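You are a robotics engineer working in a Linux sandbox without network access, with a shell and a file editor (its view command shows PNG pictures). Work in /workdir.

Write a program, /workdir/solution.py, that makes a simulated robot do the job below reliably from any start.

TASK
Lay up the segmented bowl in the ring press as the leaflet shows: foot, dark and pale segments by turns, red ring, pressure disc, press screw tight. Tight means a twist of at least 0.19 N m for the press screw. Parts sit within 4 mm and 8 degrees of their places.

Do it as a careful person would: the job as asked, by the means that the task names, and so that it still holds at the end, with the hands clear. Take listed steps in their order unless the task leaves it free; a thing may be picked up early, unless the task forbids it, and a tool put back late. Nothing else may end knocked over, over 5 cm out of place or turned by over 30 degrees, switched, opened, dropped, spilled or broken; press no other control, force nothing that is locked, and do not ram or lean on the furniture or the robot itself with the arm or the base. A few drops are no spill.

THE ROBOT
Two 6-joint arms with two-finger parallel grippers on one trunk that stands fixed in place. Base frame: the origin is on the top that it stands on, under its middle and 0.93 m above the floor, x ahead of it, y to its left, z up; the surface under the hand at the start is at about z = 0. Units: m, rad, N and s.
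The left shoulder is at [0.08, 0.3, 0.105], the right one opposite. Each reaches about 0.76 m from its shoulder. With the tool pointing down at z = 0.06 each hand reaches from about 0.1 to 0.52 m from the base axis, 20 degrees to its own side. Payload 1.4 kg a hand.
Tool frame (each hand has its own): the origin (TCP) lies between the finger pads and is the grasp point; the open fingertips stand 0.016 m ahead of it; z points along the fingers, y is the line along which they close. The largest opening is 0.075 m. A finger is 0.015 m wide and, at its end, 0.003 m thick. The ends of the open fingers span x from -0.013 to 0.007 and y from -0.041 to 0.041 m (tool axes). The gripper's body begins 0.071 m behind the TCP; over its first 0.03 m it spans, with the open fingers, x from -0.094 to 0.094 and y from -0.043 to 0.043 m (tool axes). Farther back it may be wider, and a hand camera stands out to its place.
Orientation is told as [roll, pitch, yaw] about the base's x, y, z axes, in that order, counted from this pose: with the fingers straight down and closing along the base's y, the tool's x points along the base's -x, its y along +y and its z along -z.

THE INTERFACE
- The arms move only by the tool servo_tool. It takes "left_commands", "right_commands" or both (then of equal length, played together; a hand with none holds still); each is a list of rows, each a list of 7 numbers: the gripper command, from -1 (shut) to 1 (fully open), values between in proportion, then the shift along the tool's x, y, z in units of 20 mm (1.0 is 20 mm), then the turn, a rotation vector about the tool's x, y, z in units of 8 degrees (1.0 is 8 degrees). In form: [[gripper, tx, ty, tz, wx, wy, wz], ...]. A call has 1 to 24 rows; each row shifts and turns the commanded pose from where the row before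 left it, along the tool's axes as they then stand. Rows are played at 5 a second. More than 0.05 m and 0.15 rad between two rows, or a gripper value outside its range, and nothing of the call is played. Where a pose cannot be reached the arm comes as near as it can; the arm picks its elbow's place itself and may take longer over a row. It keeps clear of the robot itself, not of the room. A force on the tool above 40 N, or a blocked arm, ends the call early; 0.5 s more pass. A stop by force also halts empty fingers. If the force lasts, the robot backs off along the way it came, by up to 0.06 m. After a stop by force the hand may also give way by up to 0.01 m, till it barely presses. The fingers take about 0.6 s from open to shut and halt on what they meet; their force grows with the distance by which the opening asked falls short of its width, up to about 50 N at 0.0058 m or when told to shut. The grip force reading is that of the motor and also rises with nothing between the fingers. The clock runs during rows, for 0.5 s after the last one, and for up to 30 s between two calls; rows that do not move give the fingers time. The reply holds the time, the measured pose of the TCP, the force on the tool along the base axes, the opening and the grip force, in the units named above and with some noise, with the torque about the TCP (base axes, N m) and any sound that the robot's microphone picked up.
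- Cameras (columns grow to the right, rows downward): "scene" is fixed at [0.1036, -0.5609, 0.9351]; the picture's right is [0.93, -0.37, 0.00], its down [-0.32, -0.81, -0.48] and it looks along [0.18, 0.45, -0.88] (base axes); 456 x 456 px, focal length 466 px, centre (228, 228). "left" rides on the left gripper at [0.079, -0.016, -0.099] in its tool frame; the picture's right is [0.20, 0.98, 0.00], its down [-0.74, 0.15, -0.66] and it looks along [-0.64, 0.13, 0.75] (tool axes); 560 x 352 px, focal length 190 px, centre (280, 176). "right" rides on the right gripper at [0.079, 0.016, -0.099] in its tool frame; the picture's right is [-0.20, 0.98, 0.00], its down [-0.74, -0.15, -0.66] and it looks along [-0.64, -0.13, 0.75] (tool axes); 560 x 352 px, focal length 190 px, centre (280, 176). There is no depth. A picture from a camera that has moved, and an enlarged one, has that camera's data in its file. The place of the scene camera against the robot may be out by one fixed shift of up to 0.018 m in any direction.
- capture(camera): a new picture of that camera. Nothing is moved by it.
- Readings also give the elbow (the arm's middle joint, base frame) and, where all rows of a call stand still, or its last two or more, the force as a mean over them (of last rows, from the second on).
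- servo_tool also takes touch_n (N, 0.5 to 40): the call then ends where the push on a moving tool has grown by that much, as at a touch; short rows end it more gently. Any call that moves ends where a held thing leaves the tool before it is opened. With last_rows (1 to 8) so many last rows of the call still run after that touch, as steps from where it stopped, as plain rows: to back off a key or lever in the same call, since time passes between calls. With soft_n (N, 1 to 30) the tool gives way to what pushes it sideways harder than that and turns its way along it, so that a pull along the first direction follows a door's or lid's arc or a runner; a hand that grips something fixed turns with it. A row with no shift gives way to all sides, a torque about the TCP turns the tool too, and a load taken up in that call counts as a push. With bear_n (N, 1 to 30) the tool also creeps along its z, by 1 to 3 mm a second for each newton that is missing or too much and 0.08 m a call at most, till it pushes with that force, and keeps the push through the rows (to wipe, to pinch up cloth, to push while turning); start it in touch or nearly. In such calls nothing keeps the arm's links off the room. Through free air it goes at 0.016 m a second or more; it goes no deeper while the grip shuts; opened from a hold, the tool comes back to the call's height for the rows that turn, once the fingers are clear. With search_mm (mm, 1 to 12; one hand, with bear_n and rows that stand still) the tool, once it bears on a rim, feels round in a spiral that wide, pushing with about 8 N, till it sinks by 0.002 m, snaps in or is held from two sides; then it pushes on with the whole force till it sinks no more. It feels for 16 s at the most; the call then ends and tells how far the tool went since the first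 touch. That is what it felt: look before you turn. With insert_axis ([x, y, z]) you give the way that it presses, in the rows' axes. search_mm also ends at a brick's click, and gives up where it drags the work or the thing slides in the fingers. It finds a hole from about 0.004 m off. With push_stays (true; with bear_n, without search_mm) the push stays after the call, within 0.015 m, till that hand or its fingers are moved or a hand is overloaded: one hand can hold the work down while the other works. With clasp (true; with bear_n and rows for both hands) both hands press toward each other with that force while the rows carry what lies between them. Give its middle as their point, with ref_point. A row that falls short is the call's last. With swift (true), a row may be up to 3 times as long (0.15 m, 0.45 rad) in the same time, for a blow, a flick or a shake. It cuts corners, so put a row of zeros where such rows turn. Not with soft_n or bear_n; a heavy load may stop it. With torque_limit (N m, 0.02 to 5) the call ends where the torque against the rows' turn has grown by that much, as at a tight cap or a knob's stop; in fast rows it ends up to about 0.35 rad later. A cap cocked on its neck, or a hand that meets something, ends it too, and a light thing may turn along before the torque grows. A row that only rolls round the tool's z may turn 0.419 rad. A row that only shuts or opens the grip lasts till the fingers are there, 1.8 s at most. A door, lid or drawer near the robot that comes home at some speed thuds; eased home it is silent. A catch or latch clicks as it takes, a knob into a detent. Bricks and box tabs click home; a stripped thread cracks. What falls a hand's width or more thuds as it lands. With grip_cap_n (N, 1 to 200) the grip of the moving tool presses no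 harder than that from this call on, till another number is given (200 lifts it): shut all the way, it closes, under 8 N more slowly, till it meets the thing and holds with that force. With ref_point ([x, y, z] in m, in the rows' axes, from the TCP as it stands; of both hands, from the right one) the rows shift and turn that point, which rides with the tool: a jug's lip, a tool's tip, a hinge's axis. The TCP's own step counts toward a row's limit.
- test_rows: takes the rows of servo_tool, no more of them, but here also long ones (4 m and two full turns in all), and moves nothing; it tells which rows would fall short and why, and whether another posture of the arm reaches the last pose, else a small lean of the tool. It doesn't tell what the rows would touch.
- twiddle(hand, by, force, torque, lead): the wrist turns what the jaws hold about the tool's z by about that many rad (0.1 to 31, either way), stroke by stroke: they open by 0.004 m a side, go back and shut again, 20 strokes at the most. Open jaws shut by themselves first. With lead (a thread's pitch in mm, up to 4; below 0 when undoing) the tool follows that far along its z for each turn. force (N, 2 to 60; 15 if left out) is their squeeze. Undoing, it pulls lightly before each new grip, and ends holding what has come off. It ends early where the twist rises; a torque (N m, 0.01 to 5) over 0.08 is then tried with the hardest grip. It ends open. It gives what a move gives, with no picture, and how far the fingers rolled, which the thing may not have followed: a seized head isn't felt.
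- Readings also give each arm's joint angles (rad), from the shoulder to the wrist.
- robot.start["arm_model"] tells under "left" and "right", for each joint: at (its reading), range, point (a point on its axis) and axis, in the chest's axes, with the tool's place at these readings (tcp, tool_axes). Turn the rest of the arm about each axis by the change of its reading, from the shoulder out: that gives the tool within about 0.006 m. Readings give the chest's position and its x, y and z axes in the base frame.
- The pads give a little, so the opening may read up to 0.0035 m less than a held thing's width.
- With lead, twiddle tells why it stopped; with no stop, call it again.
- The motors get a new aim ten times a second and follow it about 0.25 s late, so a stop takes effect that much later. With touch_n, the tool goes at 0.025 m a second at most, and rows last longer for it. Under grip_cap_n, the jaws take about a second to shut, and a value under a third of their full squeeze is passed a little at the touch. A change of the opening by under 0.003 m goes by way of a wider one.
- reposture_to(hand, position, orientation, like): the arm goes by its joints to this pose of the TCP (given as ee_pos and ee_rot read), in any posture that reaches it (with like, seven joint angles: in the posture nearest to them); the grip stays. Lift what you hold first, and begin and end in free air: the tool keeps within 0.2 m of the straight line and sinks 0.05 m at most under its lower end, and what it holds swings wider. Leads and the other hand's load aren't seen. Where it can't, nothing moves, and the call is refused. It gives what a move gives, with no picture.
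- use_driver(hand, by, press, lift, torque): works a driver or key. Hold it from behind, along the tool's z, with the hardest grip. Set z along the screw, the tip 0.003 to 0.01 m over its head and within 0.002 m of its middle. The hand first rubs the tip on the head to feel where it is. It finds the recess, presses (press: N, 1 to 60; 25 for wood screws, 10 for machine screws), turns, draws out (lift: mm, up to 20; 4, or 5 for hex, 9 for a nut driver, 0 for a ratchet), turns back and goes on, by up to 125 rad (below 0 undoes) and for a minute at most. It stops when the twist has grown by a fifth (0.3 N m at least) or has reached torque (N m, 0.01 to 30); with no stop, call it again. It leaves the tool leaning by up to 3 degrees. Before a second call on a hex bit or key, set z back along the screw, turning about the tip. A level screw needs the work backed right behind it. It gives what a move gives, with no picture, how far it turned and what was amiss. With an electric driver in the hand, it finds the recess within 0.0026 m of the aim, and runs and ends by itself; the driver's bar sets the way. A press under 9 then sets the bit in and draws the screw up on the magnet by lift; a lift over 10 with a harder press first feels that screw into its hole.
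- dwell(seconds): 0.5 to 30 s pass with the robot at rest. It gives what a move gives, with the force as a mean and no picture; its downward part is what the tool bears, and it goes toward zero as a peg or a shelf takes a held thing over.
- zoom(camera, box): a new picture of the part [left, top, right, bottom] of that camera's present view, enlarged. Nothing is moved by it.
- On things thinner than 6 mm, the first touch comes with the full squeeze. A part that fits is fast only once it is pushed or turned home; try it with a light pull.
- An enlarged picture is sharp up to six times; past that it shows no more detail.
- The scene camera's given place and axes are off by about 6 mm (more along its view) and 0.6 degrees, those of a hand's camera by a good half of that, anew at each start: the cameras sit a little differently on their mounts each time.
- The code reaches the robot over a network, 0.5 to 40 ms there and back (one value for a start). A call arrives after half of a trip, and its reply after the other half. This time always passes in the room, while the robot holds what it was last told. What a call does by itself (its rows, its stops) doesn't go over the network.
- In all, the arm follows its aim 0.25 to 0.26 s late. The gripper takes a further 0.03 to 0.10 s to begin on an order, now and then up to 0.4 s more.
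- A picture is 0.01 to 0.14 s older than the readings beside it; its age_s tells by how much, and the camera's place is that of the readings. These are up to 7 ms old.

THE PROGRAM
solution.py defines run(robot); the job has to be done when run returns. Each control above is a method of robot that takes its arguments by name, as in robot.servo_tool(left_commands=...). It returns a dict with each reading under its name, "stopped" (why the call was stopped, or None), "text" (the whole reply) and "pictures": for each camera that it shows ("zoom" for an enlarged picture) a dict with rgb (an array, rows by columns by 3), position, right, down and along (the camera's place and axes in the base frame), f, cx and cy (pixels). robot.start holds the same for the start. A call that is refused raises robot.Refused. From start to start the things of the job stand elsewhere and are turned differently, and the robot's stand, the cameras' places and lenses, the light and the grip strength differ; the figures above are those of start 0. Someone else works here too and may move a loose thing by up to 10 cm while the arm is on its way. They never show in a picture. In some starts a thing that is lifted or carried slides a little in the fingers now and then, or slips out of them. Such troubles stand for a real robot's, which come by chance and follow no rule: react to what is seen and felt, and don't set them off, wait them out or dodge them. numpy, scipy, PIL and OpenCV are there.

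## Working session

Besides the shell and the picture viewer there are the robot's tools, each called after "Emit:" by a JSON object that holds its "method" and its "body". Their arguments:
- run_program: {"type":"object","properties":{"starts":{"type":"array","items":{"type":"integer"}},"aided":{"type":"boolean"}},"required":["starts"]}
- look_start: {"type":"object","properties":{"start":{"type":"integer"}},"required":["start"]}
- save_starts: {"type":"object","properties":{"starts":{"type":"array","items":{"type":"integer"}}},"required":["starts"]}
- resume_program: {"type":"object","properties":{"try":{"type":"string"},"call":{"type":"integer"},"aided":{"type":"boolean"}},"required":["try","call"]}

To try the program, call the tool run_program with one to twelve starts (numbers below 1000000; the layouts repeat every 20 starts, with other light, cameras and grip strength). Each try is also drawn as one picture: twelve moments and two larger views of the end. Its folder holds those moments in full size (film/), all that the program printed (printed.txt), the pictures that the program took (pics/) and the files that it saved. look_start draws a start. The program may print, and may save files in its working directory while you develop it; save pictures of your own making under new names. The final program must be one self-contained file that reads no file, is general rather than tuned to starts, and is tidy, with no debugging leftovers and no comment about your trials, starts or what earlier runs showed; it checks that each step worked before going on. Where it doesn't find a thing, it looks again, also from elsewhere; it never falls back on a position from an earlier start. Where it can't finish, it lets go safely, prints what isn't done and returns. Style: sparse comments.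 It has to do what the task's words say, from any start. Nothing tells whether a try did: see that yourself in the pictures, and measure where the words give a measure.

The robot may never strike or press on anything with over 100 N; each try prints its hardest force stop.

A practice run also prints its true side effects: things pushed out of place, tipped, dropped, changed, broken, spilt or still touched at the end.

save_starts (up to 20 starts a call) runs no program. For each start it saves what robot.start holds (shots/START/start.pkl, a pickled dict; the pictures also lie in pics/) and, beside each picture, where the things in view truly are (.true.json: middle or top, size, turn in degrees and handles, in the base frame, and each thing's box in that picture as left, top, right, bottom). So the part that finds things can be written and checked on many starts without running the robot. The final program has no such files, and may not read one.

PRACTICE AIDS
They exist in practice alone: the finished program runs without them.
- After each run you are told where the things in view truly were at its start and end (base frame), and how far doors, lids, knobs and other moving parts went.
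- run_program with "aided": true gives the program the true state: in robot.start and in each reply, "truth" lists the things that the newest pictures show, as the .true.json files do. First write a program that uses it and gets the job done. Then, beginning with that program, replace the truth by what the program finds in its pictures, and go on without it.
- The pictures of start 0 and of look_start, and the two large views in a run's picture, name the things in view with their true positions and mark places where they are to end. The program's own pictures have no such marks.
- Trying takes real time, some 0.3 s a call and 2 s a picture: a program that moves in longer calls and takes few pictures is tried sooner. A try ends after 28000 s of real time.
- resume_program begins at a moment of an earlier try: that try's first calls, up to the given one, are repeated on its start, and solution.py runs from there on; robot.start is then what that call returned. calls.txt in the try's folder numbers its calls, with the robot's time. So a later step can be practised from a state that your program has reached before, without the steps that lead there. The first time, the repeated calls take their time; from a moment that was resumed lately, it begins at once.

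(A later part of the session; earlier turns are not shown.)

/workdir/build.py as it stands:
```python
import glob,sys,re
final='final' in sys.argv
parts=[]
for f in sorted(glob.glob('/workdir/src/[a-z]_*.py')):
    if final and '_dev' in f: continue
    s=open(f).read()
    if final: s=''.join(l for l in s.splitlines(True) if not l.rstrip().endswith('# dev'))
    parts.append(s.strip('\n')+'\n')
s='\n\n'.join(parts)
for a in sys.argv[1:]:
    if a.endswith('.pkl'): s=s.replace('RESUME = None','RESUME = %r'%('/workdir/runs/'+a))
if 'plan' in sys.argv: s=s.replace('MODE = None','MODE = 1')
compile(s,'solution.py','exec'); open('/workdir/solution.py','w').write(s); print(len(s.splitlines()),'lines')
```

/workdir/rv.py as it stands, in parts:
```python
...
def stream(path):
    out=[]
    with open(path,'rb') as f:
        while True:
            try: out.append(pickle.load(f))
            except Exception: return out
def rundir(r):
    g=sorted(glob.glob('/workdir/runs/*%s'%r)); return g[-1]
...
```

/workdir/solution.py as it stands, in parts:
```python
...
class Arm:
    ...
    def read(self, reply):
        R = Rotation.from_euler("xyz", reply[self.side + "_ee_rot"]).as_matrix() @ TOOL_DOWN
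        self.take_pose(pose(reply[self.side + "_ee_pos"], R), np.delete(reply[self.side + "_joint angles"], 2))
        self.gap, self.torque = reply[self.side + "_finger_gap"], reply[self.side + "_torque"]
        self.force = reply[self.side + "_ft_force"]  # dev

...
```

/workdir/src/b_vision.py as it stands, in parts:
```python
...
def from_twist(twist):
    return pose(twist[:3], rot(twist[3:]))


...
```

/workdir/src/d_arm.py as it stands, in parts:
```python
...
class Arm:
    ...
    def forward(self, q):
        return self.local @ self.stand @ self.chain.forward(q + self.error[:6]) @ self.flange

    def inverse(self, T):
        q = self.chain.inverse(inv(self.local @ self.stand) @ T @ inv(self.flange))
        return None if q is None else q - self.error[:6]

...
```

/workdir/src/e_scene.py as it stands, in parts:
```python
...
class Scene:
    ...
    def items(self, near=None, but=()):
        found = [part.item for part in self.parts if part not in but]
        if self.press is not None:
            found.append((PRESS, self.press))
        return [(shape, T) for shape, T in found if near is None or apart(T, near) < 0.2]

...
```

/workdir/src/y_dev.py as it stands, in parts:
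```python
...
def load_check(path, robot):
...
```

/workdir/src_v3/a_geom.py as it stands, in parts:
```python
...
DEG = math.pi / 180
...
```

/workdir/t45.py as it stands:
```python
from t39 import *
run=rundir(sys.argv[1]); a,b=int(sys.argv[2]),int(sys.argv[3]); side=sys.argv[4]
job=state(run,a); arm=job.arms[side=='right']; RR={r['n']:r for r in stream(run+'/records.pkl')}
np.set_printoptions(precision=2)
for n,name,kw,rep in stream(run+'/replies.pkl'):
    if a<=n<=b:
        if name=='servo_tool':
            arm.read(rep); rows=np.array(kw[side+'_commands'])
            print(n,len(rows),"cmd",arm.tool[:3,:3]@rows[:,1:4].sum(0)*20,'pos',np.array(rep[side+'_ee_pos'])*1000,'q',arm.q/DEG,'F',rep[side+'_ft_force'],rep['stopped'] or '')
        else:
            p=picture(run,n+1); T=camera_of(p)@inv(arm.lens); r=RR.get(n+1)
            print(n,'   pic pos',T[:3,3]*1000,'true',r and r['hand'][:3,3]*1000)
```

```bash
cd /workdir && cat src/d_arm.py
```

```text
# ---------------------------------------------------------------- an arm

FRICTION = np.array([0.17, 0.38, 0.40, 0.30, 0.24, 0.23]) * DEG
ERROR_SPREAD = np.r_[[2 * DEG] * 6, 0.025, 0.025, 0.008, [0.7 * DEG] * 3, [0.001] * 3, [0.4 * DEG] * 3]


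class Trouble(Exception):
    """A step did not work out and has to be planned anew."""


class Arm:
    """One arm with its camera. Poses are true ones: the readings are corrected by an error model
    (joint zeros, stand and tool) that is fitted to sightings of the press."""

    def __init__(self, robot, side):
        self.robot, self.side = robot, side
        self.sign = 1 if side == "left" else -1
        self.chain = Chain(robot.start["arm_model"][side], np.array(robot.start["chest position"]))
        self.offset, self.offset_sums = np.zeros(6), np.c_[0.05 * np.eye(6), np.zeros(6)]
        self.read(robot.start)
        self.aim, self.sag_known = self.q.copy(), False
        self.opening = self.gap
        self.lens = inv(self.chain.forward(self.q)) @ camera_of(robot.start["pictures"][side])
        self.mount = self.lens
        self.mounts, self.casts, self.sightings = [], [], []
        self.set_error(np.zeros(18))
        self.held = None
        self.hold = self.width = self.way = self.origin = None

    def read(self, reply):
        R = Rotation.from_euler("xyz", reply[self.side + "_ee_rot"]).as_matrix() @ TOOL_DOWN
        self.reading = np.array(reply[self.side + "_ee_pos"])
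        self.take_pose(pose(self.reading + np.c_[np.eye(3), R] @ self.offset, R),
                       np.delete(reply[self.side + "_joint angles"], 2))
        self.gap, self.torque = reply[self.side + "_finger_gap"], reply[self.side + "_torque"]
        self.force = reply[self.side + "_ft_force"]  # dev

    def take_pose(self, T, near):
        q = self.chain.inverse(T)
        self.q = near if q is None else near + wrap(q - near)

    def read_camera(self, picture):
        """Takes the pose from a picture's data, and learns by how much the tool's readings differ from those."""
        T = camera_of(picture) @ inv(self.lens)
        slope = np.c_[np.eye(3), T[:3, :3]]
        self.offset_sums += slope.T @ np.c_[slope, T[:3, 3] - self.reading]
        self.offset = np.linalg.solve(self.offset_sums[:, :6], self.offset_sums[:, 6])
        self.take_pose(T, self.q)

    def set_error(self, error):
        self.error = error
        self.stand = pose(self.chain.base) @ from_twist(error[6:12]) @ pose(-self.chain.base)
        self.flange = from_twist(error[12:])
        self.local = np.eye(4)

    def forward(self, q):
        return self.local @ self.stand @ self.chain.forward(q + self.error[:6]) @ self.flange

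    def inverse(self, T):
        q = self.chain.inverse(inv(self.local @ self.stand) @ T @ inv(self.flange))
        return None if q is None else q - self.error[:6]

    def margin(self, T):
        return self.chain.margin(self.inverse(T))

    def eased(self, T, margin=2 * DEG):
        """The pose, leaned outward as little as it takes to be in reach, and that lean."""
        across = unit(np.cross(T[:3, 3] - self.chain.base, UP))
        for lean in np.r_[0:12, 12:60:3] * DEG:
            leaned = pose(T[:3, 3], rot(across * lean) @ T[:3, :3])
            if self.margin(leaned) > margin:
                return leaned, lean
        return T, math.pi

    @property
    def tool(self):
        return self.forward(self.q)

    def calibrate(self, press, seen, covariance):
        """Takes in a sighting of the press (its pose in the camera's frame)."""
        noise = spread(0.4, 0.15)
        sighting = (self.q.copy(), press, seen, np.linalg.inv(covariance + noise @ noise))
        self.sightings = self.sightings[:10] + self.sightings[10:][-30:] + [sighting]
        for _ in range(2):
            self.set_error(self.error + self.error_step())
        self.local = press @ inv(self.tool @ self.mount @ seen)

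    def error_step(self):
        matrix = np.diag(ERROR_SPREAD ** -2.0)
        vector = -self.error / ERROR_SPREAD ** 2
        for q, press, seen, weight in self.sightings:
            T, points, axes = self.chain.frames(q + self.error[:6])
            found = T @ self.flange @ self.mount @ seen
            slope = np.zeros((18, 6))
            slope[:6] = np.c_[np.cross(axes, found[:3, 3] - points), axes]
            for first, frame in ((6, pose(self.chain.base)), (12, T)):
                ways = frame[:3, :3].T
                slope[first:first + 3, :3] = ways
                slope[first + 3:first + 6] = np.c_[np.cross(ways, found[:3, 3] - frame[:3, 3]), ways]
            slope = (slope.reshape(36, 3) @ found[:3, :3]).reshape(18, 6)
            miss = twist_of(inv(self.stand @ found) @ press)
            weight = weight / (1 + miss @ weight @ miss / 60)
            matrix += slope @ weight @ slope.T
            vector += slope @ weight @ miss
        return np.linalg.solve(matrix, vector)

    def look(self, at=None, zoom=3.0):
        """A picture of the hand camera, enlarged on the given points if that helps."""
        picture = None
        if at is not None:
            frame = self.robot.start["pictures"][self.side]
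            full = np.array(frame["rgb"].shape[1::-1])
            local = apply(inv(self.tool @ self.mount), at)
            pixels = np.clip(local[:, :2] / np.maximum(local[:, 2:], 0.01) * frame["f"] + full / 2, 0, full)
            share = max(((np.ptp(pixels, axis=0) + 24) / full).max(), 1 / zoom)
            if share < 0.9:
                size = np.array([35, 22]) * math.ceil(share * 16)
                corner = np.clip((pixels.min(0) + pixels.max(0) - size) / 2, 0, full - size).astype(int)
                edges = [int(v) for v in (*corner, *(corner + size))]
                picture = self.robot.zoom(camera=self.side, box=edges)["pictures"]["zoom"]
        if picture is None:
            picture = self.robot.capture(camera=self.side)["pictures"][self.side]
        self.read_camera(picture)
        cast = colour_cast(picture["rgb"])
        if cast is not None:
            self.casts = self.casts[-8:] + [cast]
        cast = np.median(self.casts, axis=0) if self.casts else np.zeros(2, np.float32)
        view = View(picture, self.tool @ self.mount, cast)
        view.hand = [(hand_shape(round(self.gap * 1000)), self.tool)]
        view.number = self.robot.count + 1  # dev
        return view

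    def find_fingers(self, view):
        """Measures where the camera sits on the gripper, from the outline of the open fingers."""
        (shape, tool), = view.hand
        view.hand = []
        fit = Fit(view, shape, view.camera @ inv(self.lens), spread(3, 0.3))
        if fit.cover > 0.5:
            self.mounts.append(twist_of(inv(self.lens) @ inv(fit.T) @ view.camera))
            self.mount = self.lens @ from_twist(np.median(self.mounts, axis=0))
        view.camera = tool @ self.mount
        view.hand = [(shape, tool)]

    def rows(self, aims):
        poses = [self.chain.forward(q) for q in (self.aim, *aims)]
        steps = np.array([twist_of(inv(a) @ b) for a, b in zip(poses, poses[1:])])
        return np.c_[np.full(len(steps), self.opening / OPEN * 2 - 1), steps[:, :3] / 0.02, steps[:, 3:] / (8 * DEG)]

    def over(self, T, height):
        """The pose lifted by `height` and eased into reach; near the shoulder, which overhangs, it also moves out."""
        out = np.r_[T[:2, 3] - self.chain.base[:2], 0]
        aside = 1.2 * np.clip(height - 0.02, 0, 0.025) * (norm(out) < 0.16)
        return self.eased(pose(UP * height + unit(out) * aside) @ T, 1.5 * DEG)

    def clears_body(self, T):
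        """Whether the robot's own body leaves room, with a little to spare, to bring the tool down to a pose."""
        inward = np.r_[self.chain.base[:2] - T[:2, 3], 0]
        if norm(inward) > 0.22 and norm(T[:2, 3]) > 0.22:
            return True
        way = [self.inverse(self.over(pose(0.004 * unit(inward)) @ T, height)[0]) for height in (0.045, 0.02, 0)]
        if any(q is None for q in way):
            return False
        rows = self.rows([*np.linspace(self.aim, way[0], 8)[1:], *way[1:]])
        text = self.robot.test_rows(**{self.side + "_commands": rows.tolist()})["text"]
        return "other arm" in text or not any(row in text.split("(")[0] for row in "789")

    def play(self, aims, **options):
        """Sends the joint aims as rows. Returns why the motion was stopped, or None."""
        longest = np.array([2.4, 1.04]) * (3 if options.get("swift") else 1)
        counts = np.ceil(np.linalg.norm(self.rows(aims)[:, 1:].reshape(-1, 2, 3), axis=2) / longest + 1e-9).max(axis=1)
        aims = [q for a, b, count in zip([self.aim, *aims], aims, counts)
                for q in np.linspace(a, b, int(count + (count > 1)) + 1)[1:]]
        for first in range(0, len(aims), 24):
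            rows = self.rows(aims[first:first + 24])
            reply = self.robot.servo_tool(**{self.side + "_commands": rows.tolist()}, **options)
            self.read(reply)
            stopped = reply["stopped"] or ("out of reach" if "out of reach" in reply["text"] else None)
            if stopped:
                note("stopped", self.side, stopped[:70], [str(reply[k])[:120] for k in reply if "reach" in k])  # dev
                self.aim, self.sag_known = self.q.copy(), False
                return stopped
            self.aim = aims[first:first + 24][-1]
        return None

    def follow(self, path, learn=0.25 * DEG, **options):
        """Moves through joint positions, aiming past each by what friction holds the joints back.

        What the joints still miss at the end is taken, by up to `learn`, as sag and allowed for from then on.
        """
        path = np.array(path)
        steps = np.diff(path, axis=0, prepend=[self.q])
        ahead, aims = np.zeros(6), []
        for q, step in zip(path, steps):
            ahead = np.clip(ahead + step / (0.15 * DEG), -1, 1)
            aims.append(q + FRICTION * ahead)
        stopped = self.play(aims, **options)
        if learn and not stopped:
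            miss = path[-1] - self.q
            self.aim = self.aim - (np.clip(0.4 * miss, -learn, learn) if self.sag_known else 0.8 * miss)
            self.sag_known = True
        return stopped

    def line(self, T, step=0.015, **options):
        """Moves the tool in a straight line, by at most `step` a row."""
        start = self.tool
        way = twist_of(inv(start) @ T)
        count = max(1, math.ceil(max(norm(way[:3]), norm(way[3:]) * 0.15) / step))
        path = [self.inverse(blend(start, T, (i + 1) / count)) for i in range(count)]
        if min(self.chain.margin(q) for q in path) < 0:
            raise Trouble("out of reach")
        return self.follow(path, **options)

    def settle(self, T, within, tries=4):
        """Corrects the tool's pose until it is within the given distances (along its own axes)."""
        for _ in range(tries):
            miss = twist_of(inv(T) @ self.tool)
            if (abs(miss[:3]) < within).all() and norm(miss[3:]) < 1.0 * DEG:
                return
            self.line(T, 0.004)

    def swing(self, corners, step=0.06):
        """Moves through free air by way of the given joint positions, easing in and out."""
        corners = np.array([self.q, *corners])
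        lengths = []
        for a, b in zip(corners, corners[1:]):
            poses = [self.chain.forward(a + (b - a) * s) for s in np.linspace(0, 1, 5)]
            ways = np.array([twist_of(inv(u) @ v) for u, v in zip(poses, poses[1:])])
            lengths.append(4 * (np.linalg.norm(ways.reshape(-1, 2, 3), axis=2) / (step, 4 * step)).max() + 1e-6)
        marks = np.r_[0, np.cumsum(lengths)]
        count = math.ceil(marks[-1]) + 1
        speed = np.r_[0.5, np.ones(max(0, count - 2)), 0.5]
        along = np.cumsum(speed) / speed.sum() * marks[-1]
        path = np.array([np.interp(along, marks, joint) for joint in corners.T]).T
        stopped = self.follow(path, 1.5 * DEG, swift=True)
        miss = twist_of(inv(self.forward(path[-1])) @ self.tool)
        if stopped or norm(miss[:3]) > 0.025 or norm(miss[3:]) > 7 * DEG:
            self.relax()
            raise Trouble("the part has slipped out" if stopped and "left the tool" in stopped else "the way is blocked")

    def relax(self):
        """Takes back what the aim lies beyond the place where the arm is."""
        self.play(np.linspace(self.aim, self.q, 2 + int(abs(self.aim - self.q).max() / (3 * DEG)))[1:])

    def grip(self, opening):
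        self.opening = min(opening, OPEN)
        self.play([self.aim])

    @property
    def has_lost_hold(self):
        return self.gap < self.width - 0.009

    def let_go(self, opening):
        """Eases off, so that the hand does not spring away, and opens."""
        self.held.T, self.held = self.tool @ self.hold, None
        self.play([self.q + np.clip(self.aim - self.q, -FRICTION, FRICTION)])
        self.grip(opening)
```

```bash
cd /workdir && sed -n 375,410p src/g_job.py; python t45.py 023_start36 455 470 right; ./lg.sh 023_start36 '.' 2000 | sed -n '1,5p'; cat lg.sh sm.sh; cat src/y_dev.py
```

```text
    def lay(self, arm, place):
        part, kind = arm.held, place.kind
        goal = self.over_place(arm, place, (0, WAY_IN.get(kind, 0.0), 0.030))
        lower = {FOOT: self.lower_foot, DISC: self.lower_disc}.get(kind, self.lower_segment)
        for attempt in range(5):
            lower(arm, goal, attempt)
            self.look_at_hold(arm, True)
            miss = twist_of(inv(goal) @ part.T)
            note("seat", millis(inv(goal) @ part.T), arm.force)  # dev
            if miss[2] < 0.0025 and norm(miss[:2]) < (0.0012 if kind is DISC else 0.0022) + 0.0002 * attempt:
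                break
            self.carry(arm, shift(z=0.0095 - miss[2]) @ part.T, 0.004)
        else:
            raise Trouble("the part does not go into its place")
        part.goal, place.part = place, part
        self.release(arm, arm.width + 0.007)
        self.inspect(arm)

    def measure(self, view, place):
        """How far the part in a place is off (shift and turn), or None if the picture does not show that."""
        part, others = place.part, self.scene.items(but=[place.part])
        goal = min(self.goals(place), key=lambda T: norm(rotvec(inv(T) @ part.T)))
        level = pose((*part.T[:2, 3], goal[2, 3]), rot(UP * yaw_of(part.T)))
        fit = Fit(view, part.kind.shape, level, spread((1.5, 1.5, 0.3), (0.4, 0.4, 2)), others, reaches=(7, 4, 3))
        if fit.count > 24 and fit.score < 0.7:
            free = Fit(view, part.kind.shape, part.T, spread(2, 3), others, reaches=(9, 4, 3))
            if free.score > max(fit.score + 0.15, 0.55) and free.T[2, 3] > goal[2, 3]:
                fit = free
        if fit.count <= 24 or fit.cover <= 0.6:
            return None
        part.take(fit, view)
        miss = twist_of(inv(goal) @ part.T)
        if part.kind is DISC:
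            miss[5] = 0
        note("   laid", view.number, place.name, fit.score, fit.count, miss[:3] * 1000, miss[3:] / DEG)  # dev
455 2 cmd [ 0.05  1.78 -4.87] pos [418.  -23.7 133.4] q [ 37.7   43.37  41.75  82.65  83.79 -24.88] F [-1.6, -2.4, -1.6] 
456 1 cmd [ 1.74 -2.24 -0.75] pos [420.4 -23.9 134.4] q [ 37.57  43.4   41.48  82.43  83.95 -25.07] F [0.2, -1.0, -1.0] 
457 2 cmd [-1.53  1.26 -0.87] pos [426.8 -18.4 132.4] q [ 37.67  45.17  38.88  82.37  84.09 -25.04] F [-1.8, -1.1, -2.4] 
458 4 cmd [-3.15 -2.98  3.42] pos [421.9 -23.1 131.6] q [ 37.53  44.21  40.7   82.64  83.96 -25.02] F [1.8, 1.7, -0.6] 
459 2 cmd [0.67 1.85 3.37] pos [420.3 -22.8 134.7] q [ 37.73  43.7   40.87  82.72  84.12 -24.91] F [4.0, 2.2, 0.2] 
460 5 cmd [ -0.88  -2.47 -23.52] pos [410.9 -30.6 124.9] q [ 37.64  39.95  49.62  79.04  84.   -24.91] F [-1.4, -1.0, 3.1] 
461    pic pos [410.1  -30.15 125.27] true [404.15 -50.94 118.32]
462 5 cmd [-1.32  2.08 -9.26] pos [410.6 -29.7 124.3] q [ 37.76  40.02  49.64  78.98  83.95 -25.19] F [1.5, 0.5, 7.5] 
463 4 cmd [-0.12 -0.03 -2.92] pos [409.7 -29.6 124. ] q [ 37.85  39.64  50.36  78.56  83.99 -25.09] F [-0.1, 0.5, 7.6] 
464 4 cmd [ 1.09  0.05 -1.98] pos [408.5 -31.  123.3] q [ 37.81  39.61  50.57  78.83  84.   -25.17] F [-0.4, -0.9, 9.7] 
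465 4 cmd [1.89 2.43 0.5 ] pos [408.7 -30.8 123.6] q [ 37.86  39.72  50.31  78.93  84.21 -24.73] F [1.1, 0.4, 7.8] 
466 4 cmd [-0.76 -1.   -4.66] pos [408.7 -31.  123.2] q [ 37.77  39.49  50.79  78.61  83.98 -25.03] F [0.7, -0.4, 10.8] 
467 6 cmd [-7.48  4.45 -1.42] pos [406.9 -29.  123.8] q [ 38.36  38.72  51.96  77.65  84.74 -24.46] F [2.9, 1.3, 12.0] 
468    pic pos [406.34 -28.36 124.15] true [401.18 -51.43 118.14]
469 5 cmd [-1.74  2.86 -0.98] pos [406.2 -28.  123.6] q [ 38.62  38.55  52.3   77.36  85.01 -24.42] F [0.0, -0.6, 10.1] 
470 4 cmd [-0.12  0.03  0.03] pos [405.3 -27.5 123.6] q [ 38.78  37.98  53.27  76.66  85.13 -24.35] F [0.3, -1.8, 9.2] 
press 6 (0.573 0.697 862)
press 9 (0.668 0.867 780)
press 12 (0.688 0.919 917)
TIGHT route 0.3 -0.0126 (0.0119 0.00959)
press 15 (0.668 0.885 887)
#!/bin/bash
# lg.sh RUN 'start regex' nlines [extra exclude]
grep -vE "laid|CHECK|^press off|^route|^SLID|   tries${4:+|$4}" runs/$1/notes.txt | sed -E 's/ segment at//; s/ degrees//' | sed -n "/$2/,\$p" | head -${3:-30} | cut -c1-135
#!/bin/bash
grep -E "${3:-TROUBLE|SLID|LOST|LOOSENED|SEARCH|NO MOVE|TIGHT|DISC MOVED|PRESS MOVED|stopped|missing|blocked|^gap|Traceback|Error|twists|^tip}" runs/$1/notes.txt | sed -E 's/ segment at//; s/ degrees//' | cut -c1-${2:-130}
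import os, pickle, time
_NOTES = None
_RECORDS = []
def millis(T):
    t = twist_of(T)
    return "[" + " ".join("%.1f" % v for v in np.r_[t[:3] * 1000, t[3:] / DEG]) + "]"
def _fmt(a):
    if isinstance(a, (float, np.floating)): return "%.3g" % a
    if isinstance(a, (tuple, list, np.ndarray)): return "(" + " ".join(_fmt(x) for x in a) + ")"
    return str(a)
def note(*a):
    if _NOTES is not None:
        _NOTES.write(" ".join(_fmt(x) for x in a) + "\n"); _NOTES.flush()
def record(view, scene):
    r = dict(gap=round(abs(view.hand[0][0].hulls[0][0][1]) * 2000), n=getattr(view, "number", 0), camera=view.camera, cast=view.cast, press=scene.press, hand=view.hand and view.hand[0][1],
             parts=[(p.kind.name, p.T, p.seen is view, p.score) for p in scene.parts])
    if _NOTES is not None and _NOTES is not sys.stdout:
        with open("records.pkl", "ab") as f: pickle.dump(r, f)
import sys
class Counting:
    def __init__(self, robot):
        self._r, self.count, self.start, self.Refused, self.t = robot, 0, robot.start, robot.Refused, 0
    def __getattr__(self, name):
        f = getattr(self._r, name)
        def call(**k):
            r = f(**k); self.count += 1; self.t = r.get("t", self.t)
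            with open("replies.pkl", "ab") as fh:
                pickle.dump((self.count, name, k, {a: b for a, b in r.items() if a != "pictures"}), fh)
            return r
        return call
RESUME = None
def start_notes(robot):
    global _NOTES
    _NOTES = open("notes.txt", "w")
    return Counting(robot)
class _Pick(pickle.Pickler):
    def persistent_id(self, o):
        if isinstance(o, Kind): return ("kind", o.name)
        if isinstance(o, Grip): return ("grip", next((k.name, (k.grips + k.spares).index(o)) for k in KINDS if o in k.grips + k.spares))
        if isinstance(o, Counting): return ("robot", 0)
        if isinstance(o, View): return ("view", 0)
        if isinstance(o, type) and o.__name__ in ("Job", "Arm", "Scene", "Planner", "Place", "Part", "Chain"): return ("class", o.__name__)
def checkpoint(job, n=None):
    if _NOTES is None or _NOTES is sys.stdout: return
    note("CHECKPOINT", sum(p.part is not None for p in job.places), "call", job.robot.count, "t", job.robot.t, "cpu", time.process_time())
    with open("check%04d.pkl" % job.robot.count, "wb") as f:
        _Pick(f).dump((job, job.robot.start))
def load_check(path, robot):
    class U(pickle.Unpickler):
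        def persistent_load(self, i):
            if i[0] == "kind": return next(k for k in KINDS if k.name == i[1])
            if i[0] == "grip": return next(k.grips + k.spares for k in KINDS if k.name == i[1][0])[i[1][1]]
            if i[0] == "class": return globals()[i[1]]
            return robot if i[0] == "robot" else None
    job, start = U(open(path, "rb")).load()
    robot.start = start
    for a in job.arms:
        if not hasattr(a, "offset"): a.offset, a.offset_sums = np.zeros(6), np.c_[0.05 * np.eye(6), np.zeros(6)]
    for p in job.places:
        if not hasattr(p, "tried"): p.tried = collections.Counter()
    return job
def restore(robot):
    return load_check(RESUME, robot) if RESUME else None
class Stop(Exception): pass
MODE = None
def dev_run(robot):
    if RESUME:
        job = restore(robot); job.work(); job.finish(); return
    job = Job(robot); job.prepare(); checkpoint(job)
    for p in job.scene.parts: note("PART", p.kind.name, millis(p.T), p.score)
    dry_plan(job)
def dry_plan(job):
    for place in job.places:
        for _ in range(4):
            t = time.process_time(); move, parts = job.next_move(place)
            if move is None:
                note("NO MOVE", place.name, [millis(p.T) for p in parts]); break
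            part = move.part
            note("PLAN", place.name, move.arm.side, millis(part.T), (part.kind.grips + part.kind.spares).index(move.grip), move.cost, move.stop is not None and millis(move.stop), time.process_time() - t)
            if move.stop is None:
                part.T, part.goal, place.part = job.goals(place)[0], place, part; break
            part.T = move.stop
            if move.grip.rests:
                y = move.stop[:3, 1]; part.T = pose((*move.stop[:2, 3], 0.0245), rot(UP * math.atan2(-y[0], y[1])))
```

```bash
cd /workdir && cat t45.py; python t45.py 023_start36 445 460 right; grep -n -B3 -A40 "MOVE .* 44[0-9] \|MOVE .* 43[0-9] " runs/023_start36/notes.txt | grep -v "laid" | cut -c1-150 | head -60
```

```text
from t39 import *
run=rundir(sys.argv[1]); a,b=int(sys.argv[2]),int(sys.argv[3]); side=sys.argv[4]
job=state(run,a); arm=job.arms[side=='right']; RR={r['n']:r for r in stream(run+'/records.pkl')}
np.set_printoptions(precision=2)
for n,name,kw,rep in stream(run+'/replies.pkl'):
    if a<=n<=b:
        if name=='servo_tool':
            arm.read(rep); rows=np.array(kw[side+'_commands'])
            print(n,len(rows),"cmd",arm.tool[:3,:3]@rows[:,1:4].sum(0)*20,'pos',np.array(rep[side+'_ee_pos'])*1000,'q',arm.q/DEG,'F',rep[side+'_ft_force'],rep['stopped'] or '')
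        else:
            p=picture(run,n+1); T=camera_of(p)@inv(arm.lens); r=RR.get(n+1)
            print(n,'   pic pos',T[:3,3]*1000,'true',r and r['hand'][:3,3]*1000)
445    pic pos [ 184.11 -359.44   33.74] true [ 163.59 -352.56   30.34]
446 1 cmd [-0.5   0.87 -1.67] pos [ 184.3 -356.9   32.2] q [-31.04 -34.25 148.82  54.14  95.27  44.6 ] F [-0.6, -0.6, 0.5] 
447 1 cmd [0. 0. 0.] pos [ 184.3 -356.7   32.2] q [-31.17 -34.28 148.84  54.13  95.08  44.48] F [0.6, 0.2, 0.1] 
448 3 cmd [ 2.99 -1.38 24.51] pos [ 185.2 -356.7   52.7] q [-30.97 -35.12 144.48  59.21  95.15  44.83] F [0.5, -0.5, -1.2] 
449 2 cmd [11.35 -3.8   7.2 ] pos [ 195.7 -361.5   61.9] q [-30.42 -31.83 140.97  59.75  95.29  45.35] F [-0.8, 0.2, -1.6] 
450    pic pos [ 195.6  -363.12   61.81] true [ 174.66 -356.77   58.6 ]
451 12 cmd [-283.66  351.63   57.98] pos [428.9 -13.8 146. ] q [ 37.82  44.25  37.48  82.09  83.64 -25.29] F [-4.6, -2.5, -2.6] 
452    pic pos [428.42 -13.21 146.66] true [421.31 -34.24 133.59]
453 3 cmd [-1.78 -6.82 -7.23] pos [411.2 -30.7 134.9] q [ 37.21  41.36  44.84  82.66  82.74 -25.86] F [2.2, 1.3, 0.7] 
454    pic pos [410.39 -29.95 135.57] true [403.05 -49.79 126.67]
455 2 cmd [ 0.05  1.78 -4.87] pos [418.  -23.7 133.4] q [ 37.7   43.37  41.75  82.65  83.79 -24.88] F [-1.6, -2.4, -1.6] 
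456 1 cmd [ 1.74 -2.24 -0.75] pos [420.4 -23.9 134.4] q [ 37.57  43.4   41.48  82.43  83.95 -25.07] F [0.2, -1.0, -1.0] 
457 2 cmd [-1.53  1.26 -0.87] pos [426.8 -18.4 132.4] q [ 37.67  45.17  38.88  82.37  84.09 -25.04] F [-1.8, -1.1, -2.4] 
458 4 cmd [-3.15 -2.98  3.42] pos [421.9 -23.1 131.6] q [ 37.53  44.21  40.7   82.64  83.96 -25.02] F [1.8, 1.7, -0.6] 
459 2 cmd [0.67 1.85 3.37] pos [420.3 -22.8 134.7] q [ 37.73  43.7   40.87  82.72  84.12 -24.91] F [4.0, 2.2, 0.2] 
460 5 cmd [ -0.88  -2.47 -23.52] pos [410.9 -30.6 124.9] q [ 37.64  39.95  49.62  79.04  84.   -24.91] F [-1.4, -1.0, 3.1] 
607-CHECKPOINT 12 call 437 t 378 cpu 36.1
608:MOVE 378 438 red segment at 337.5 degrees right [166.2 -354.1 12.8 -0.9 -0.7 106.9] 15 1.72 False
609-route 0 0.002 (0.019 0.0203)
610-near 444 0.799 0.984 [0.1 -0.1 0.7 -0.3 0.6 0.3]
611-near 446 0.811 0.975 [0.2 -0.1 -0.1 0.0 -0.0 0.2]
612-grasp off [0.5 -0.6 0.2 0.2 0.0 0.3]
613-hold 451 0.834 0.928 [1.3 0.1 1.1 0.8 -1.1 -0.1] gap 0.0311
614-in hand [1.3 0.1 1.1 0.8 -1.1 -0.1]
615-route 0 0.002 (0.00716 0.0208)
616-hold 453 0.847 0.979 [-0.0 0.0 -0.1 0.3 -0.4 -0.0] gap 0.0311
617-press 453 (0.588 0.867 233)
618-press off [2.0 0.8 3.9 0.5 -0.1 0.3]
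619-hold 455 0.829 0.99 [-0.2 0.1 -0.5 -0.1 1.4 0.2] gap 0.0311
620-press 455 (0.584 0.861 108)
621-press off [-0.0 -1.0 -2.5 -0.5 0.0 -0.3]
622-steer [5.3 -4.6 2.3 -0.9 0.7 0.5]
623-   tries 4 [-5.1 2.3 1.0 0.8 1.2 0.0]
624-hold 462 0.834 1 [0.1 -0.1 0.1 -0.1 -0.1 -0.0] gap 0.0311
625-press 462 (0.613 0.929 113)
626-press off [-1.6 0.6 -1.7 0.0 0.2 0.1]
627-steer [6.1 -2.9 14.5 0.2 0.1 -0.2]
628-   tries 4 [7.4 -3.9 12.5 -0.0 -0.1 -0.0]
629-hold 469 0.808 0.988 [-0.2 0.1 -0.2 -0.1 0.0 0.0] gap 0.0311
630-press 469 (0.633 0.974 114)
631-press off [-0.9 2.1 -0.8 0.1 0.1 0.2]
632-steer [7.6 2.9 14.2 0.9 0.1 -0.2]
633-   tries 4 [6.1 0.8 13.5 1.1 -0.0 -0.2]
634-hold 476 0.81 0.988 [0.2 -0.0 0.2 0.1 -0.3 -0.1] gap 0.0311
635-press 476 (0.584 0.881 118)
636-press off [-0.3 -0.5 -1.3 -0.1 0.3 0.1]
637-seat [5.2 -0.6 24.1 2.0 1.1 -0.3] (-2.3 -2.9 11.9)
638-hold 479 0.819 0.988 [0.0 0.0 0.0 0.1 -0.1 -0.0] gap 0.0311
639-press 479 (0.559 0.847 124)
640-press off [2.1 -1.9 0.7 0.1 -0.2 -0.3]
641-steer [6.0 -8.1 14.0 -0.2 -0.1 0.3]
642-   tries 4 [5.5 -4.9 12.3 -0.1 0.0 -0.1]
643-hold 486 0.81 1 [-0.0 -0.0 -0.0 -0.4 -0.2 0.1] gap 0.0311
644-press 486 (0.634 0.966 116)
645-press off [-1.5 2.0 -0.5 -0.1 -0.0 0.2]
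646-steer [5.2 2.5 14.0 0.6 0.3 -0.2]
647-   tries 4 [3.4 2.2 13.0 1.3 0.7 -0.2]
648-hold 493 0.821 1 [0.0 -0.0 0.0 -0.3 -0.6 0.1] gap 0.031
```

```bash
cd /workdir && python build.py && cp -r src src_v4 && python -c "
import ast;ast.parse(open('solution.py').read());print('ok')"; wc -l solution.py
```

```text
2318 lines
ok
2318 solution.py
```

```bash
cd /workdir && cat > t50.py <<'E'
from t39 import *
run=rundir(sys.argv[1]); a,b=int(sys.argv[2]),int(sys.argv[3]); side=sys.argv[4]
np.set_printoptions(precision=2, suppress=True, linewidth=200)
for n,name,kw,rep in stream(run+'/replies.pkl'):
    if a<=n<=b:
        print(n,name,{k:v for k,v in kw.items() if 'commands' not in k}, 't',rep.get('t'))
        if name=='servo_tool':
            print(np.array(kw[side+'_commands'])[:,1:]*[20,20,20,8,8,8])
            if len(sys.argv)>5: print(rep['text'])
            print('   ',rep[side+'_ee_pos'],rep[side+'_ee_rot'],rep[side+'_joint angles'])
E
python t50.py 023_start36 451 458 right; python t50.py 023_start36 453 453 right 1
```

```text
451 servo_tool {'swift': True} t 391.0
[[ -5.51  14.89 -11.15  -1.11   0.8   -6.57]
 [ -8.97  32.03 -20.57  -2.06   0.99 -12.48]
 [-11.08  33.89 -16.67  -2.1    0.86 -12.48]
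 [-13.35  35.46 -12.58  -2.15   0.73 -12.49]
 [-15.75  36.72  -8.34  -2.19   0.59 -12.49]
 [-18.22  37.66  -4.01  -2.22   0.46 -12.49]
 [-20.72  38.28   0.34  -2.26   0.32 -12.49]
 [-23.19  38.58   4.66  -2.29   0.18 -12.48]
 [-25.59  38.58   8.89  -2.31   0.04 -12.48]
 [-27.88  38.33  12.95  -2.34  -0.11 -12.47]
 [-30.03  37.85  16.79  -2.36  -0.27 -12.46]
 [-16.77  17.71   9.96  -1.18  -0.2   -6.22]]
    [0.4289, -0.0138, 0.146] [-0.024, -0.302, 1.121] [0.66, 0.77, 0.0, 0.656, 1.431, 1.461, -0.442]
452 zoom {'camera': 'right', 'box': [210, 0, 560, 220]} t None
453 servo_tool {} t 392.2
[[-4.8  -4.68  1.97  0.85 -1.99 -0.04]
 [ 6.4   1.68  1.96 -0.78  0.96  0.17]
 [ 6.38  1.64  2.09 -0.78  0.96  0.17]]
    [0.4112, -0.0307, 0.1349] [0.028, -0.23, 1.11] [0.649, 0.719, 0.0, 0.785, 1.442, 1.445, -0.45]
454 zoom {'camera': 'right', 'box': [179, 0, 529, 220]} t None
455 servo_tool {} t 393.2
[[ 1.88  2.43  3.32  0.21  1.96  0.56]
 [-2.71 -1.79  1.76  0.47  0.28  0.18]]
    [0.418, -0.0237, 0.1334] [0.007, -0.239, 1.103] [0.658, 0.752, 0.0, 0.735, 1.44, 1.461, -0.435]
456 servo_tool {} t 393.9
[[ 1.43 -2.51  0.51  0.03  0.26 -0.21]]
    [0.4204, -0.0239, 0.1344] [0.0, -0.245, 1.105] [0.656, 0.757, 0.0, 0.724, 1.44, 1.466, -0.438]
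457 servo_tool {} t 394.9
[[-2.36  0.62  0.84 -0.   -0.54  0.09]
 [ 2.    1.3   0.09 -0.28  0.7   0.08]]
    [0.4268, -0.0184, 0.1324] [-0.009, -0.258, 1.108] [0.658, 0.785, 0.0, 0.684, 1.435, 1.466, -0.436]
458 servo_tool {} t 396.2
[[-5.03 -2.53 -1.29  0.58 -1.39 -0.16]
 [ 2.8   1.39 -0.94 -0.3   0.51  0.1 ]
 [ 2.81  1.4  -0.91 -0.3   0.51  0.1 ]
 [ 2.82  1.4  -0.88 -0.3   0.51  0.1 ]]
    [0.4219, -0.0231, 0.1316] [0.002, -0.241, 1.103] [0.656, 0.77, 0.0, 0.712, 1.442, 1.466, -0.436]
453 servo_tool {} t 392.2
[[-4.8  -4.68  1.97  0.85 -1.99 -0.04]
 [ 6.4   1.68  1.96 -0.78  0.96  0.17]
 [ 6.38  1.64  2.09 -0.78  0.96  0.17]]
t: 392.2
left_ee_pos: [0.251, 0.3672, 0.1896]
left_ee_rot: [-0.009, -0.18, 0.398]
left_ft_force: [-0.4, -0.3, -0.2]
left_torque: [0.02, 0.0, 0.03]
left_finger_gap: 0.0399
left_grasp_force: 0.1
left_joint angles: [-0.349, -0.227, 0.0, 1.751, 1.438, 1.571, 0.047]
left_elbow: [0.0249, 0.2845, 0.362]
right_ee_pos: [0.4112, -0.0307, 0.1349]
right_ee_rot: [0.028, -0.23, 1.11]
right_ft_force: [2.2, 1.3, 0.7]
right_torque: [-0.03, 0.03, 0.0]
right_finger_gap: 0.0311
right_grasp_force: 58.5
right_joint angles: [0.649, 0.719, 0.0, 0.785, 1.442, 1.445, -0.45]
right_elbow: [0.2134, -0.1841, 0.302]
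right joints allow a turn about the tool's z of: [2.618, -1.571]
chest position: [-0.0002, -0.0001, 0.1051]
chest axes: [[1.0, 0.0, 0.0], [0.0, 1.0, 0.0], [0.0, 0.0, 1.0]]
    [0.4112, -0.0307, 0.1349] [0.028, -0.23, 1.11] [0.649, 0.719, 0.0, 0.785, 1.442, 1.445, -0.45]
```

```bash
cd /workdir && cat > t51.py <<'E'
from t39 import *
import glob
run=rundir(sys.argv[1]); a,b=int(sys.argv[2]),int(sys.argv[3]); side=sys.argv[4]
np.set_printoptions(precision=2, suppress=True, linewidth=200)
cs=sorted(int(f[-8:-4]) for f in glob.glob(run+'/check*.pkl')); c=max(x for x in cs if x<=a)
class R: pass
job=load_check(run+'/check%04d.pkl'%c,R()); arm=job.arms[side=='right']
T=arm.chain.forward(arm.aim)
for n,name,kw,rep in stream(run+'/replies.pkl'):
    if c<=n<=b and name=='servo_tool' and side+'_commands' in kw:
        for r in np.array(kw[side+'_commands']): T=T@from_twist(np.r_[r[1:4]*0.02,r[4:]*8*DEG])
        arm.read(rep)
        if rep['stopped']: T=arm.chain.forward(arm.q)
        q=arm.chain.inverse(T)
        if n>=a: print(n,rep['t'],'cmd',q/DEG,'meas-cmd',(arm.q-q)/DEG,'F',rep[side+'_ft_force'])
E
python t51.py 023_start36 440 470 right
```

```text
440 380.7 cmd [-30.38 -27.23 135.68  60.41  95.06  45.61] meas-cmd [ 0.76  0.91 -1.04  0.36 -0.16 -0.32] F [1.5, -0.6, 0.7]
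442 383.0 cmd [-31.91 -34.87 144.93  58.85  95.21  44.14] meas-cmd [ 0.44  0.81 -0.65  0.27 -0.09  0.2 ] F [-0.2, -0.2, 0.2]
444 384.4 cmd [-31.21 -34.88 149.33  53.78  95.33  44.68] meas-cmd [-0.38  0.24 -0.6   0.46 -0.3  -0.27] F [1.2, -1.9, 1.1]
446 385.1 cmd [-30.91 -33.91 149.29  53.67  95.38  44.62] meas-cmd [-0.13 -0.34 -0.47  0.47 -0.12 -0.02] F [-0.6, -0.6, 0.5]
447 386.0 cmd [-30.91 -33.91 149.29  53.67  95.38  44.62] meas-cmd [-0.26 -0.37 -0.45  0.47 -0.3  -0.14] F [0.6, 0.2, 0.1]
448 387.1 cmd [-31.27 -35.58 144.36  59.43  95.01  44.38] meas-cmd [ 0.3   0.46  0.12 -0.22  0.14  0.45] F [0.5, -0.5, -1.2]
449 388.1 cmd [-30.56 -31.73 140.84  59.95  95.04  45.09] meas-cmd [ 0.14 -0.1   0.13 -0.2   0.24  0.26] F [-0.8, 0.2, -1.6]
451 391.0 cmd [ 37.9   43.5   38.63  86.03  83.28 -25.47] meas-cmd [-0.08  0.75 -1.15 -3.94  0.36  0.18] F [-4.6, -2.5, -2.6]
453 392.2 cmd [ 37.14  40.69  45.48  82.34  82.45 -25.98] meas-cmd [ 0.08  0.68 -0.64  0.32  0.29  0.11] F [2.2, 1.3, 0.7]
455 393.2 cmd [ 37.87  43.77  41.23  85.16  84.17 -24.72] meas-cmd [-0.17 -0.4   0.52 -2.51 -0.38 -0.16] F [-1.6, -2.4, -1.6]
456 393.9 cmd [ 37.59  44.    41.02  85.39  84.26 -25.23] meas-cmd [-0.02 -0.6   0.47 -2.96 -0.31  0.17] F [0.2, -1.0, -1.0]
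457 394.9 cmd [ 37.75  44.24  40.8   85.62  84.1  -24.93] meas-cmd [-0.08  0.93 -1.92 -3.25 -0.01 -0.11] F [-1.8, -1.1, -2.4]
458 396.2 cmd [ 37.62  43.3   41.68  85.96  83.84 -24.97] meas-cmd [-0.08  0.91 -0.98 -3.32  0.12 -0.05] F [1.8, 1.7, -0.6]
459 397.1 cmd [ 37.81  43.41  40.69  86.25  84.05 -25.  ] meas-cmd [-0.08  0.29  0.19 -3.53  0.07  0.09] F [4.0, 2.2, 0.2]
460 398.6 cmd [ 37.63  40.83  50.75  79.09  83.77 -25.11] meas-cmd [ 0.01 -0.87 -1.13 -0.05  0.23  0.2 ] F [-1.4, -1.0, 3.1]
462 400.2 cmd [ 37.96  41.39  51.93  78.05  83.67 -25.27] meas-cmd [-0.2  -1.37 -2.29  0.94  0.28  0.08] F [1.5, 0.5, 7.5]
463 401.5 cmd [ 38.01  41.61  52.24  77.77  83.9  -24.73] meas-cmd [-0.16 -1.97 -1.88  0.79  0.1  -0.36] F [-0.1, 0.5, 7.6]
464 402.8 cmd [ 37.91  41.84  52.3   77.49  83.81 -24.78] meas-cmd [-0.1  -2.23 -1.74  1.34  0.19 -0.39] F [-0.4, -0.9, 9.7]
465 404.1 cmd [ 37.96  42.08  51.73  77.23  83.78 -24.63] meas-cmd [-0.1  -2.36 -1.42  1.7   0.44 -0.1 ] F [1.1, 0.4, 7.8]
466 405.4 cmd [ 37.9   42.32  52.44  76.96  83.52 -25.19] meas-cmd [-0.13 -2.82 -1.65  1.64  0.46  0.17] F [0.7, -0.4, 10.8]
467 407.2 cmd [ 39.    41.18  54.62  75.7   83.91 -23.83] meas-cmd [-0.64 -2.46 -2.66  1.96  0.83 -0.62] F [2.9, 1.3, 12.0]
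469 408.8 cmd [ 39.29  41.43  54.39  75.72  83.56 -23.7 ] meas-cmd [-0.67 -2.88 -2.09  1.64  1.44 -0.73] F [0.0, -0.6, 10.1]
470 410.1 cmd [ 39.29  41.43  54.39  75.72  83.56 -23.7 ] meas-cmd [-0.51 -3.45 -1.12  0.93  1.57 -0.65] F [0.3, -1.8, 9.2]
```

```bash
cd /workdir && cat > t52.py <<'E'
from t39 import *
import glob
np.set_printoptions(precision=1, suppress=True, linewidth=200)
class R: pass
for run in sorted(glob.glob('runs/023_*'))+sorted(glob.glob('runs/022_*')):
    cs=sorted(glob.glob(run+'/check*.pkl'))
    if not cs: continue
    job=load_check(cs[-1],R())
    Q={s:[] for s in ('left','right')}
    for n,name,kw,rep in stream(run+'/replies.pkl'):
        if name=='servo_tool':
            for s in Q:
                if s+'_commands' in kw: Q[s].append(np.delete(rep[s+'_joint angles'],2))
    for arm in job.arms:
        q=np.array(Q[arm.side])/DEG
        print(run[5:],arm.side[0],'err',arm.error[:6]/DEG,'q4 top',np.sort(q[:,3])[::-1][[0,2,5,10,20]],'n>80',(q[:,3]>80).sum())
print(job.arms[0].chain.low/DEG, job.arms[0].chain.high/DEG)
E
python t52.py; sed -n 60,142p src/a_geom.py
```

```text
023_start22 l err [-0.1  1.1 -0.3  1.6 -0.9 -1.6] q4 top [85.7 84.4 83.3 82.8 81.9] n>80 25
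023_start22 r err [-0.5  0.9 -0.1  2.1 -1.5 -1. ] q4 top [84.8 83.4 83.  82.4 80.1] n>80 21
023_start23 l err [-0.3  0.5 -0.2  1.8 -2.3  4.2] q4 top [85.2 83.4 82.9 82.3 78.6] n>80 19
023_start23 r err [-0.7  1.5 -0.2  2.2 -2.   2.1] q4 top [86.7 84.5 83.8 83.  82.1] n>80 30
023_start24 l err [-0.8  0.7 -0.1  2.2 -1.3 -1. ] q4 top [85.6 84.1 83.4 83.2 82.9] n>80 67
023_start24 r err [ 0.8  1.2 -0.  -0.   0.  -3.9] q4 top [86.7 86.3 86.2 85.9 85.4] n>80 133
023_start26 l err [-0.2  1.3 -0.5  0.6 -0.8  1.1] q4 top [82.9 82.9 82.5 81.3 55.2] n>80 11
023_start26 r err [ 0.5  0.9  0.5 -0.7  1.2  0.9] q4 top [83.8 83.3 83.  82.4 80.7] n>80 22
023_start27 l err [ 0.9  0.5 -0.3  0.1  0.4  1.4] q4 top [84.2 83.2 83.1 82.7 81.7] n>80 25
023_start27 r err [-0.7  0.9  0.1  2.   0.5 -1. ] q4 top [86.8 86.7 86.5 83.4 82.8] n>80 47
023_start29 l err [ 1.   1.2 -0.1  1.3  0.9 -0.9] q4 top [84.1 83.1 83.  82.7 82.1] n>80 25
023_start29 r err [-1.4  0.6 -0.4  4.4 -2.7  0.5] q4 top [84.7 84.6 84.6 83.7 82.7] n>80 46
023_start30 l err [ 0.2  1.4 -0.1 -0.2 -2.1  0. ] q4 top [90.  85.9 83.4 83.  82.5] n>80 37
023_start30 r err [-0.6  0.8  0.3  2.4  0.4 -1.1] q4 top [86.4 86.1 83.9 83.5 83. ] n>80 57
023_start31 l err [-0.8  1.2 -0.1  1.4 -0.4 -3.7] q4 top [84.6 83.3 82.6 82.1 77.7] n>80 16
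023_start31 r err [ 0.7  0.7 -0.1 -0.2 -0.4 -1.2] q4 top [85.6 85.4 85.2 83.  82.2] n>80 36
023_start33 l err [-0.8  1.4 -0.1  0.9 -1.1  0.7] q4 top [87.1 84.9 83.3 83.  82.3] n>80 32
023_start33 r err [-0.   0.8 -0.  -0.4 -2.  -3. ] q4 top [86.5 85.5 83.3 82.7 82.2] n>80 34
023_start34 l err [ 1.6  1.3 -0.5 -2.2  2.6 -0.4] q4 top [86.3 85.7 85.  83.  82.4] n>80 30
023_start34 r err [-1.5  1.2 -0.3  1.4 -1.3  5.1] q4 top [86.1 85.3 83.5 83.3 82.7] n>80 45
023_start36 l err [ 1.3  0.6 -0.5  1.3  0.1 -2.9] q4 top [86.  85.6 85.  83.3 82.7] n>80 50
023_start36 r err [-1.4  1.2 -0.4  4.2 -0.1 -4.1] q4 top [85.7 85.3 84.9 84.4 83.4] n>80 165
023_start37 l err [ 0.6  1.1 -2.6  0.6  0.  -1.7] q4 top [86.5 83.6 83.1 82.6 80.6] n>80 22
023_start37 r err [-0.8  1.   0.7 -0.4  1.1 -1.4] q4 top [86.8 85.8 83.4 82.8 82.3] n>80 41
022_start1 l err [-0.6  1.4 -0.4 -0.1 -0.  -0.5] q4 top [85.7 83.9 83.2 82.8 82. ] n>80 27
022_start1 r err [ 0.6  0.1 -0.2 -1.6 -0.4  1.8] q4 top [85.5 83.9 83.4 83.1 82.1] n>80 31
022_start12 l err [-0.6  0.6 -0.2  0.2 -1.7 -1.9] q4 top [84.2 83.5 82.9 82.6 82.1] n>80 28
022_start12 r err [ 0.4  1.3 -0.6  0.8  0.8 -0.4] q4 top [85.8 85.4 84.4 83.1 82.7] n>80 42
022_start15 l err [ 1.2  0.7 -0.2 -0.3  1.5 -0.4] q4 top [83.6 83.  82.9 82.6 82.2] n>80 29
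022_start15 r err [-0.3  0.4 -0.4  3.   1.9  0.1] q4 top [85.6 85.6 85.4 84.1 82.8] n>80 57
022_start2 l err [ 0.1  0.8 -0.3  1.6 -0.9 -1.8] q4 top [83.6 83.6 83.5 83.4 83.3] n>80 297
022_start2 r err [-0.6  0.2  0.4  2.1 -1.3 -1. ] q4 top [83.6 83.6 83.5 83.5 83.4] n>80 255
022_start3 l err [-0.6  0.2 -0.   1.9 -2.3  4.3] q4 top [87.  86.5 85.  83.9 82.7] n>80 71
022_start3 r err [-0.1  1.8 -0.   2.1 -1.9  2.6] q4 top [87.  86.  83.2 83.  82.4] n>80 42
022_start4 l err [-1.1  1.4 -0.1  2.  -1.4 -0.7] q4 top [84.7 83.2 83.  82.9 82.1] n>80 26
022_start4 r err [ 0.9  0.7  0.1 -0.4  0.1 -3.8] q4 top [86.7 86.5 85.8 85.  82.8] n>80 51
022_start6 l err [-0.7  1.2 -1.3  1.4 -1.2  0.2] q4 top [83.2 83.1 82.9 82.2 61.2] n>80 15
022_start6 r err [ 0.3  0.9  0.4 -0.6  1.2  1. ] q4 top [85.7 83.4 83.3 83.  82.7] n>80 84
022_start8 l err [ 0.8  1.   0.   0.2 -2.4  3.4] q4 top [86.9 85.9 83.3 82.8 81.4] n>80 33
022_start8 r err [-1.   0.8  0.2  4.2  2.2 -1.7] q4 top [84.1 84.  84.  83.5 82.4] n>80 33
[-148.  -88.    2.  -88.    2. -118.] [173. 118. 175.  88. 178. 118.]

def wrap(angle, period=2 * math.pi):
    return (angle + period / 2) % period - period / 2


def yaw_of(T):
    return math.atan2(T[1, 0] - T[0, 1], T[0, 0] + T[1, 1])


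def tilt_of(T):
    return math.acos(min(1.0, abs(T[2, 2])))


def blend(A, B, s):
    return pose(A[:3, 3] + s * (B[:3, 3] - A[:3, 3]), A[:3, :3] @ rot(s * rotvec(inv(A) @ B)))


# ---------------------------------------------------------------- kinematics

class Chain:
    """Closed-form kinematics of one arm, measured from the robot's arm model.

    Joints: swing, shoulder, elbow, wrist pitch, wrist lean, roll.
    """

    def __init__(self, model, chest):
        keep = [0, 1, 3, 4, 5, 6]
        at = np.array(model["at"])[keep]
        point = np.array(model["point"])[keep] + chest
        axis = np.array(model["axis"])[keep]
        self.low, self.high = np.array(model["range"])[keep].T
        self.side = -np.sign(axis[0, 2])
        self.base = np.array([point[0, 0], point[0, 1], point[1, 2]])
        self.offset = norm(point[1, :2] - point[0, :2])
        self.upper, self.fore = norm(point[2] - point[1]), norm(point[3] - point[2])
        self.bend = math.asin((point[3, 2] - point[2, 2]) / self.fore) + at[1] + at[2]
        wrist = point[5] + axis[5] * ((point[4] - point[5]) @ axis[5])
        self.neck = norm(wrist - point[3])
        self.tool = np.array(model["tool_axes"]) @ (np.array(model["tcp"]) + chest - wrist)

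    def frames(self, q):
        """Tool pose, with a point on and the direction of each joint's axis."""
        Z = rot((0, 0, -self.side * q[0]))
        out, across = Z[:, 0], Z[:, 1]
        shoulder = self.base + self.offset * out
        elbow = shoulder + self.upper * (math.sin(q[1]) * out + math.cos(q[1]) * UP)
        rise = self.bend - q[1] - q[2]
        knuckle = elbow + self.fore * (math.cos(rise) * out + math.sin(rise) * UP)
        P = Z @ rot((0, q[1] + q[2] + q[3] - math.pi, 0))
        wrist = knuckle - self.neck * P[:, 2]
        L = P @ rot((self.side * (q[4] - math.pi / 2), 0, 0))
        R = L @ rot((0, 0, self.side * q[5])) @ TOOL_DOWN
        points = np.array([self.base, shoulder, elbow, knuckle, wrist, wrist])
        axes = np.array([-self.side * UP, across, across, across, self.side * P[:, 0], self.side * L[:, 2]])
        return pose(wrist + R @ self.tool, R), points, axes

    def forward(self, q):
        return self.frames(q)[0]

    def inverse(self, T):
        """Joint angles for a tool pose (joint limits not applied), or None."""
        wrist = T[:3, 3] - T[:3, :3] @ self.tool - self.base
        swing = math.atan2(wrist[1], wrist[0])
        M = rot((0, 0, -swing)) @ T[:3, :3] @ TOOL_DOWN
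        pitch = math.atan2(M[0, 2], M[2, 2])
        lean = -math.asin(max(-1.0, min(1.0, M[1, 2])))
        roll = math.atan2(M[1, 0], M[1, 1])
        r = math.hypot(wrist[0], wrist[1]) - self.offset + self.neck * math.sin(pitch)
        h = wrist[2] + self.neck * math.cos(pitch)
        span = math.hypot(r, h)
        c = (self.upper ** 2 + span ** 2 - self.fore ** 2) / (2 * self.upper * span)
        if abs(c) > 0.995:
            return None
        a = math.atan2(h, r) + math.acos(c)
        rise = math.atan2(h - self.upper * math.sin(a), r - self.upper * math.cos(a))
        shoulder = math.pi / 2 - a
        elbow = self.bend - shoulder - rise
        return np.array([-self.side * swing, shoulder, elbow, pitch + math.pi - shoulder - elbow,
                         math.pi / 2 + self.side * lean, self.side * roll])

    def margin(self, q):
        """Distance in rad to the nearest joint limit."""
        return -1.0 if q is None else float(min((q - self.low).min(), (self.high - q).min()))
```

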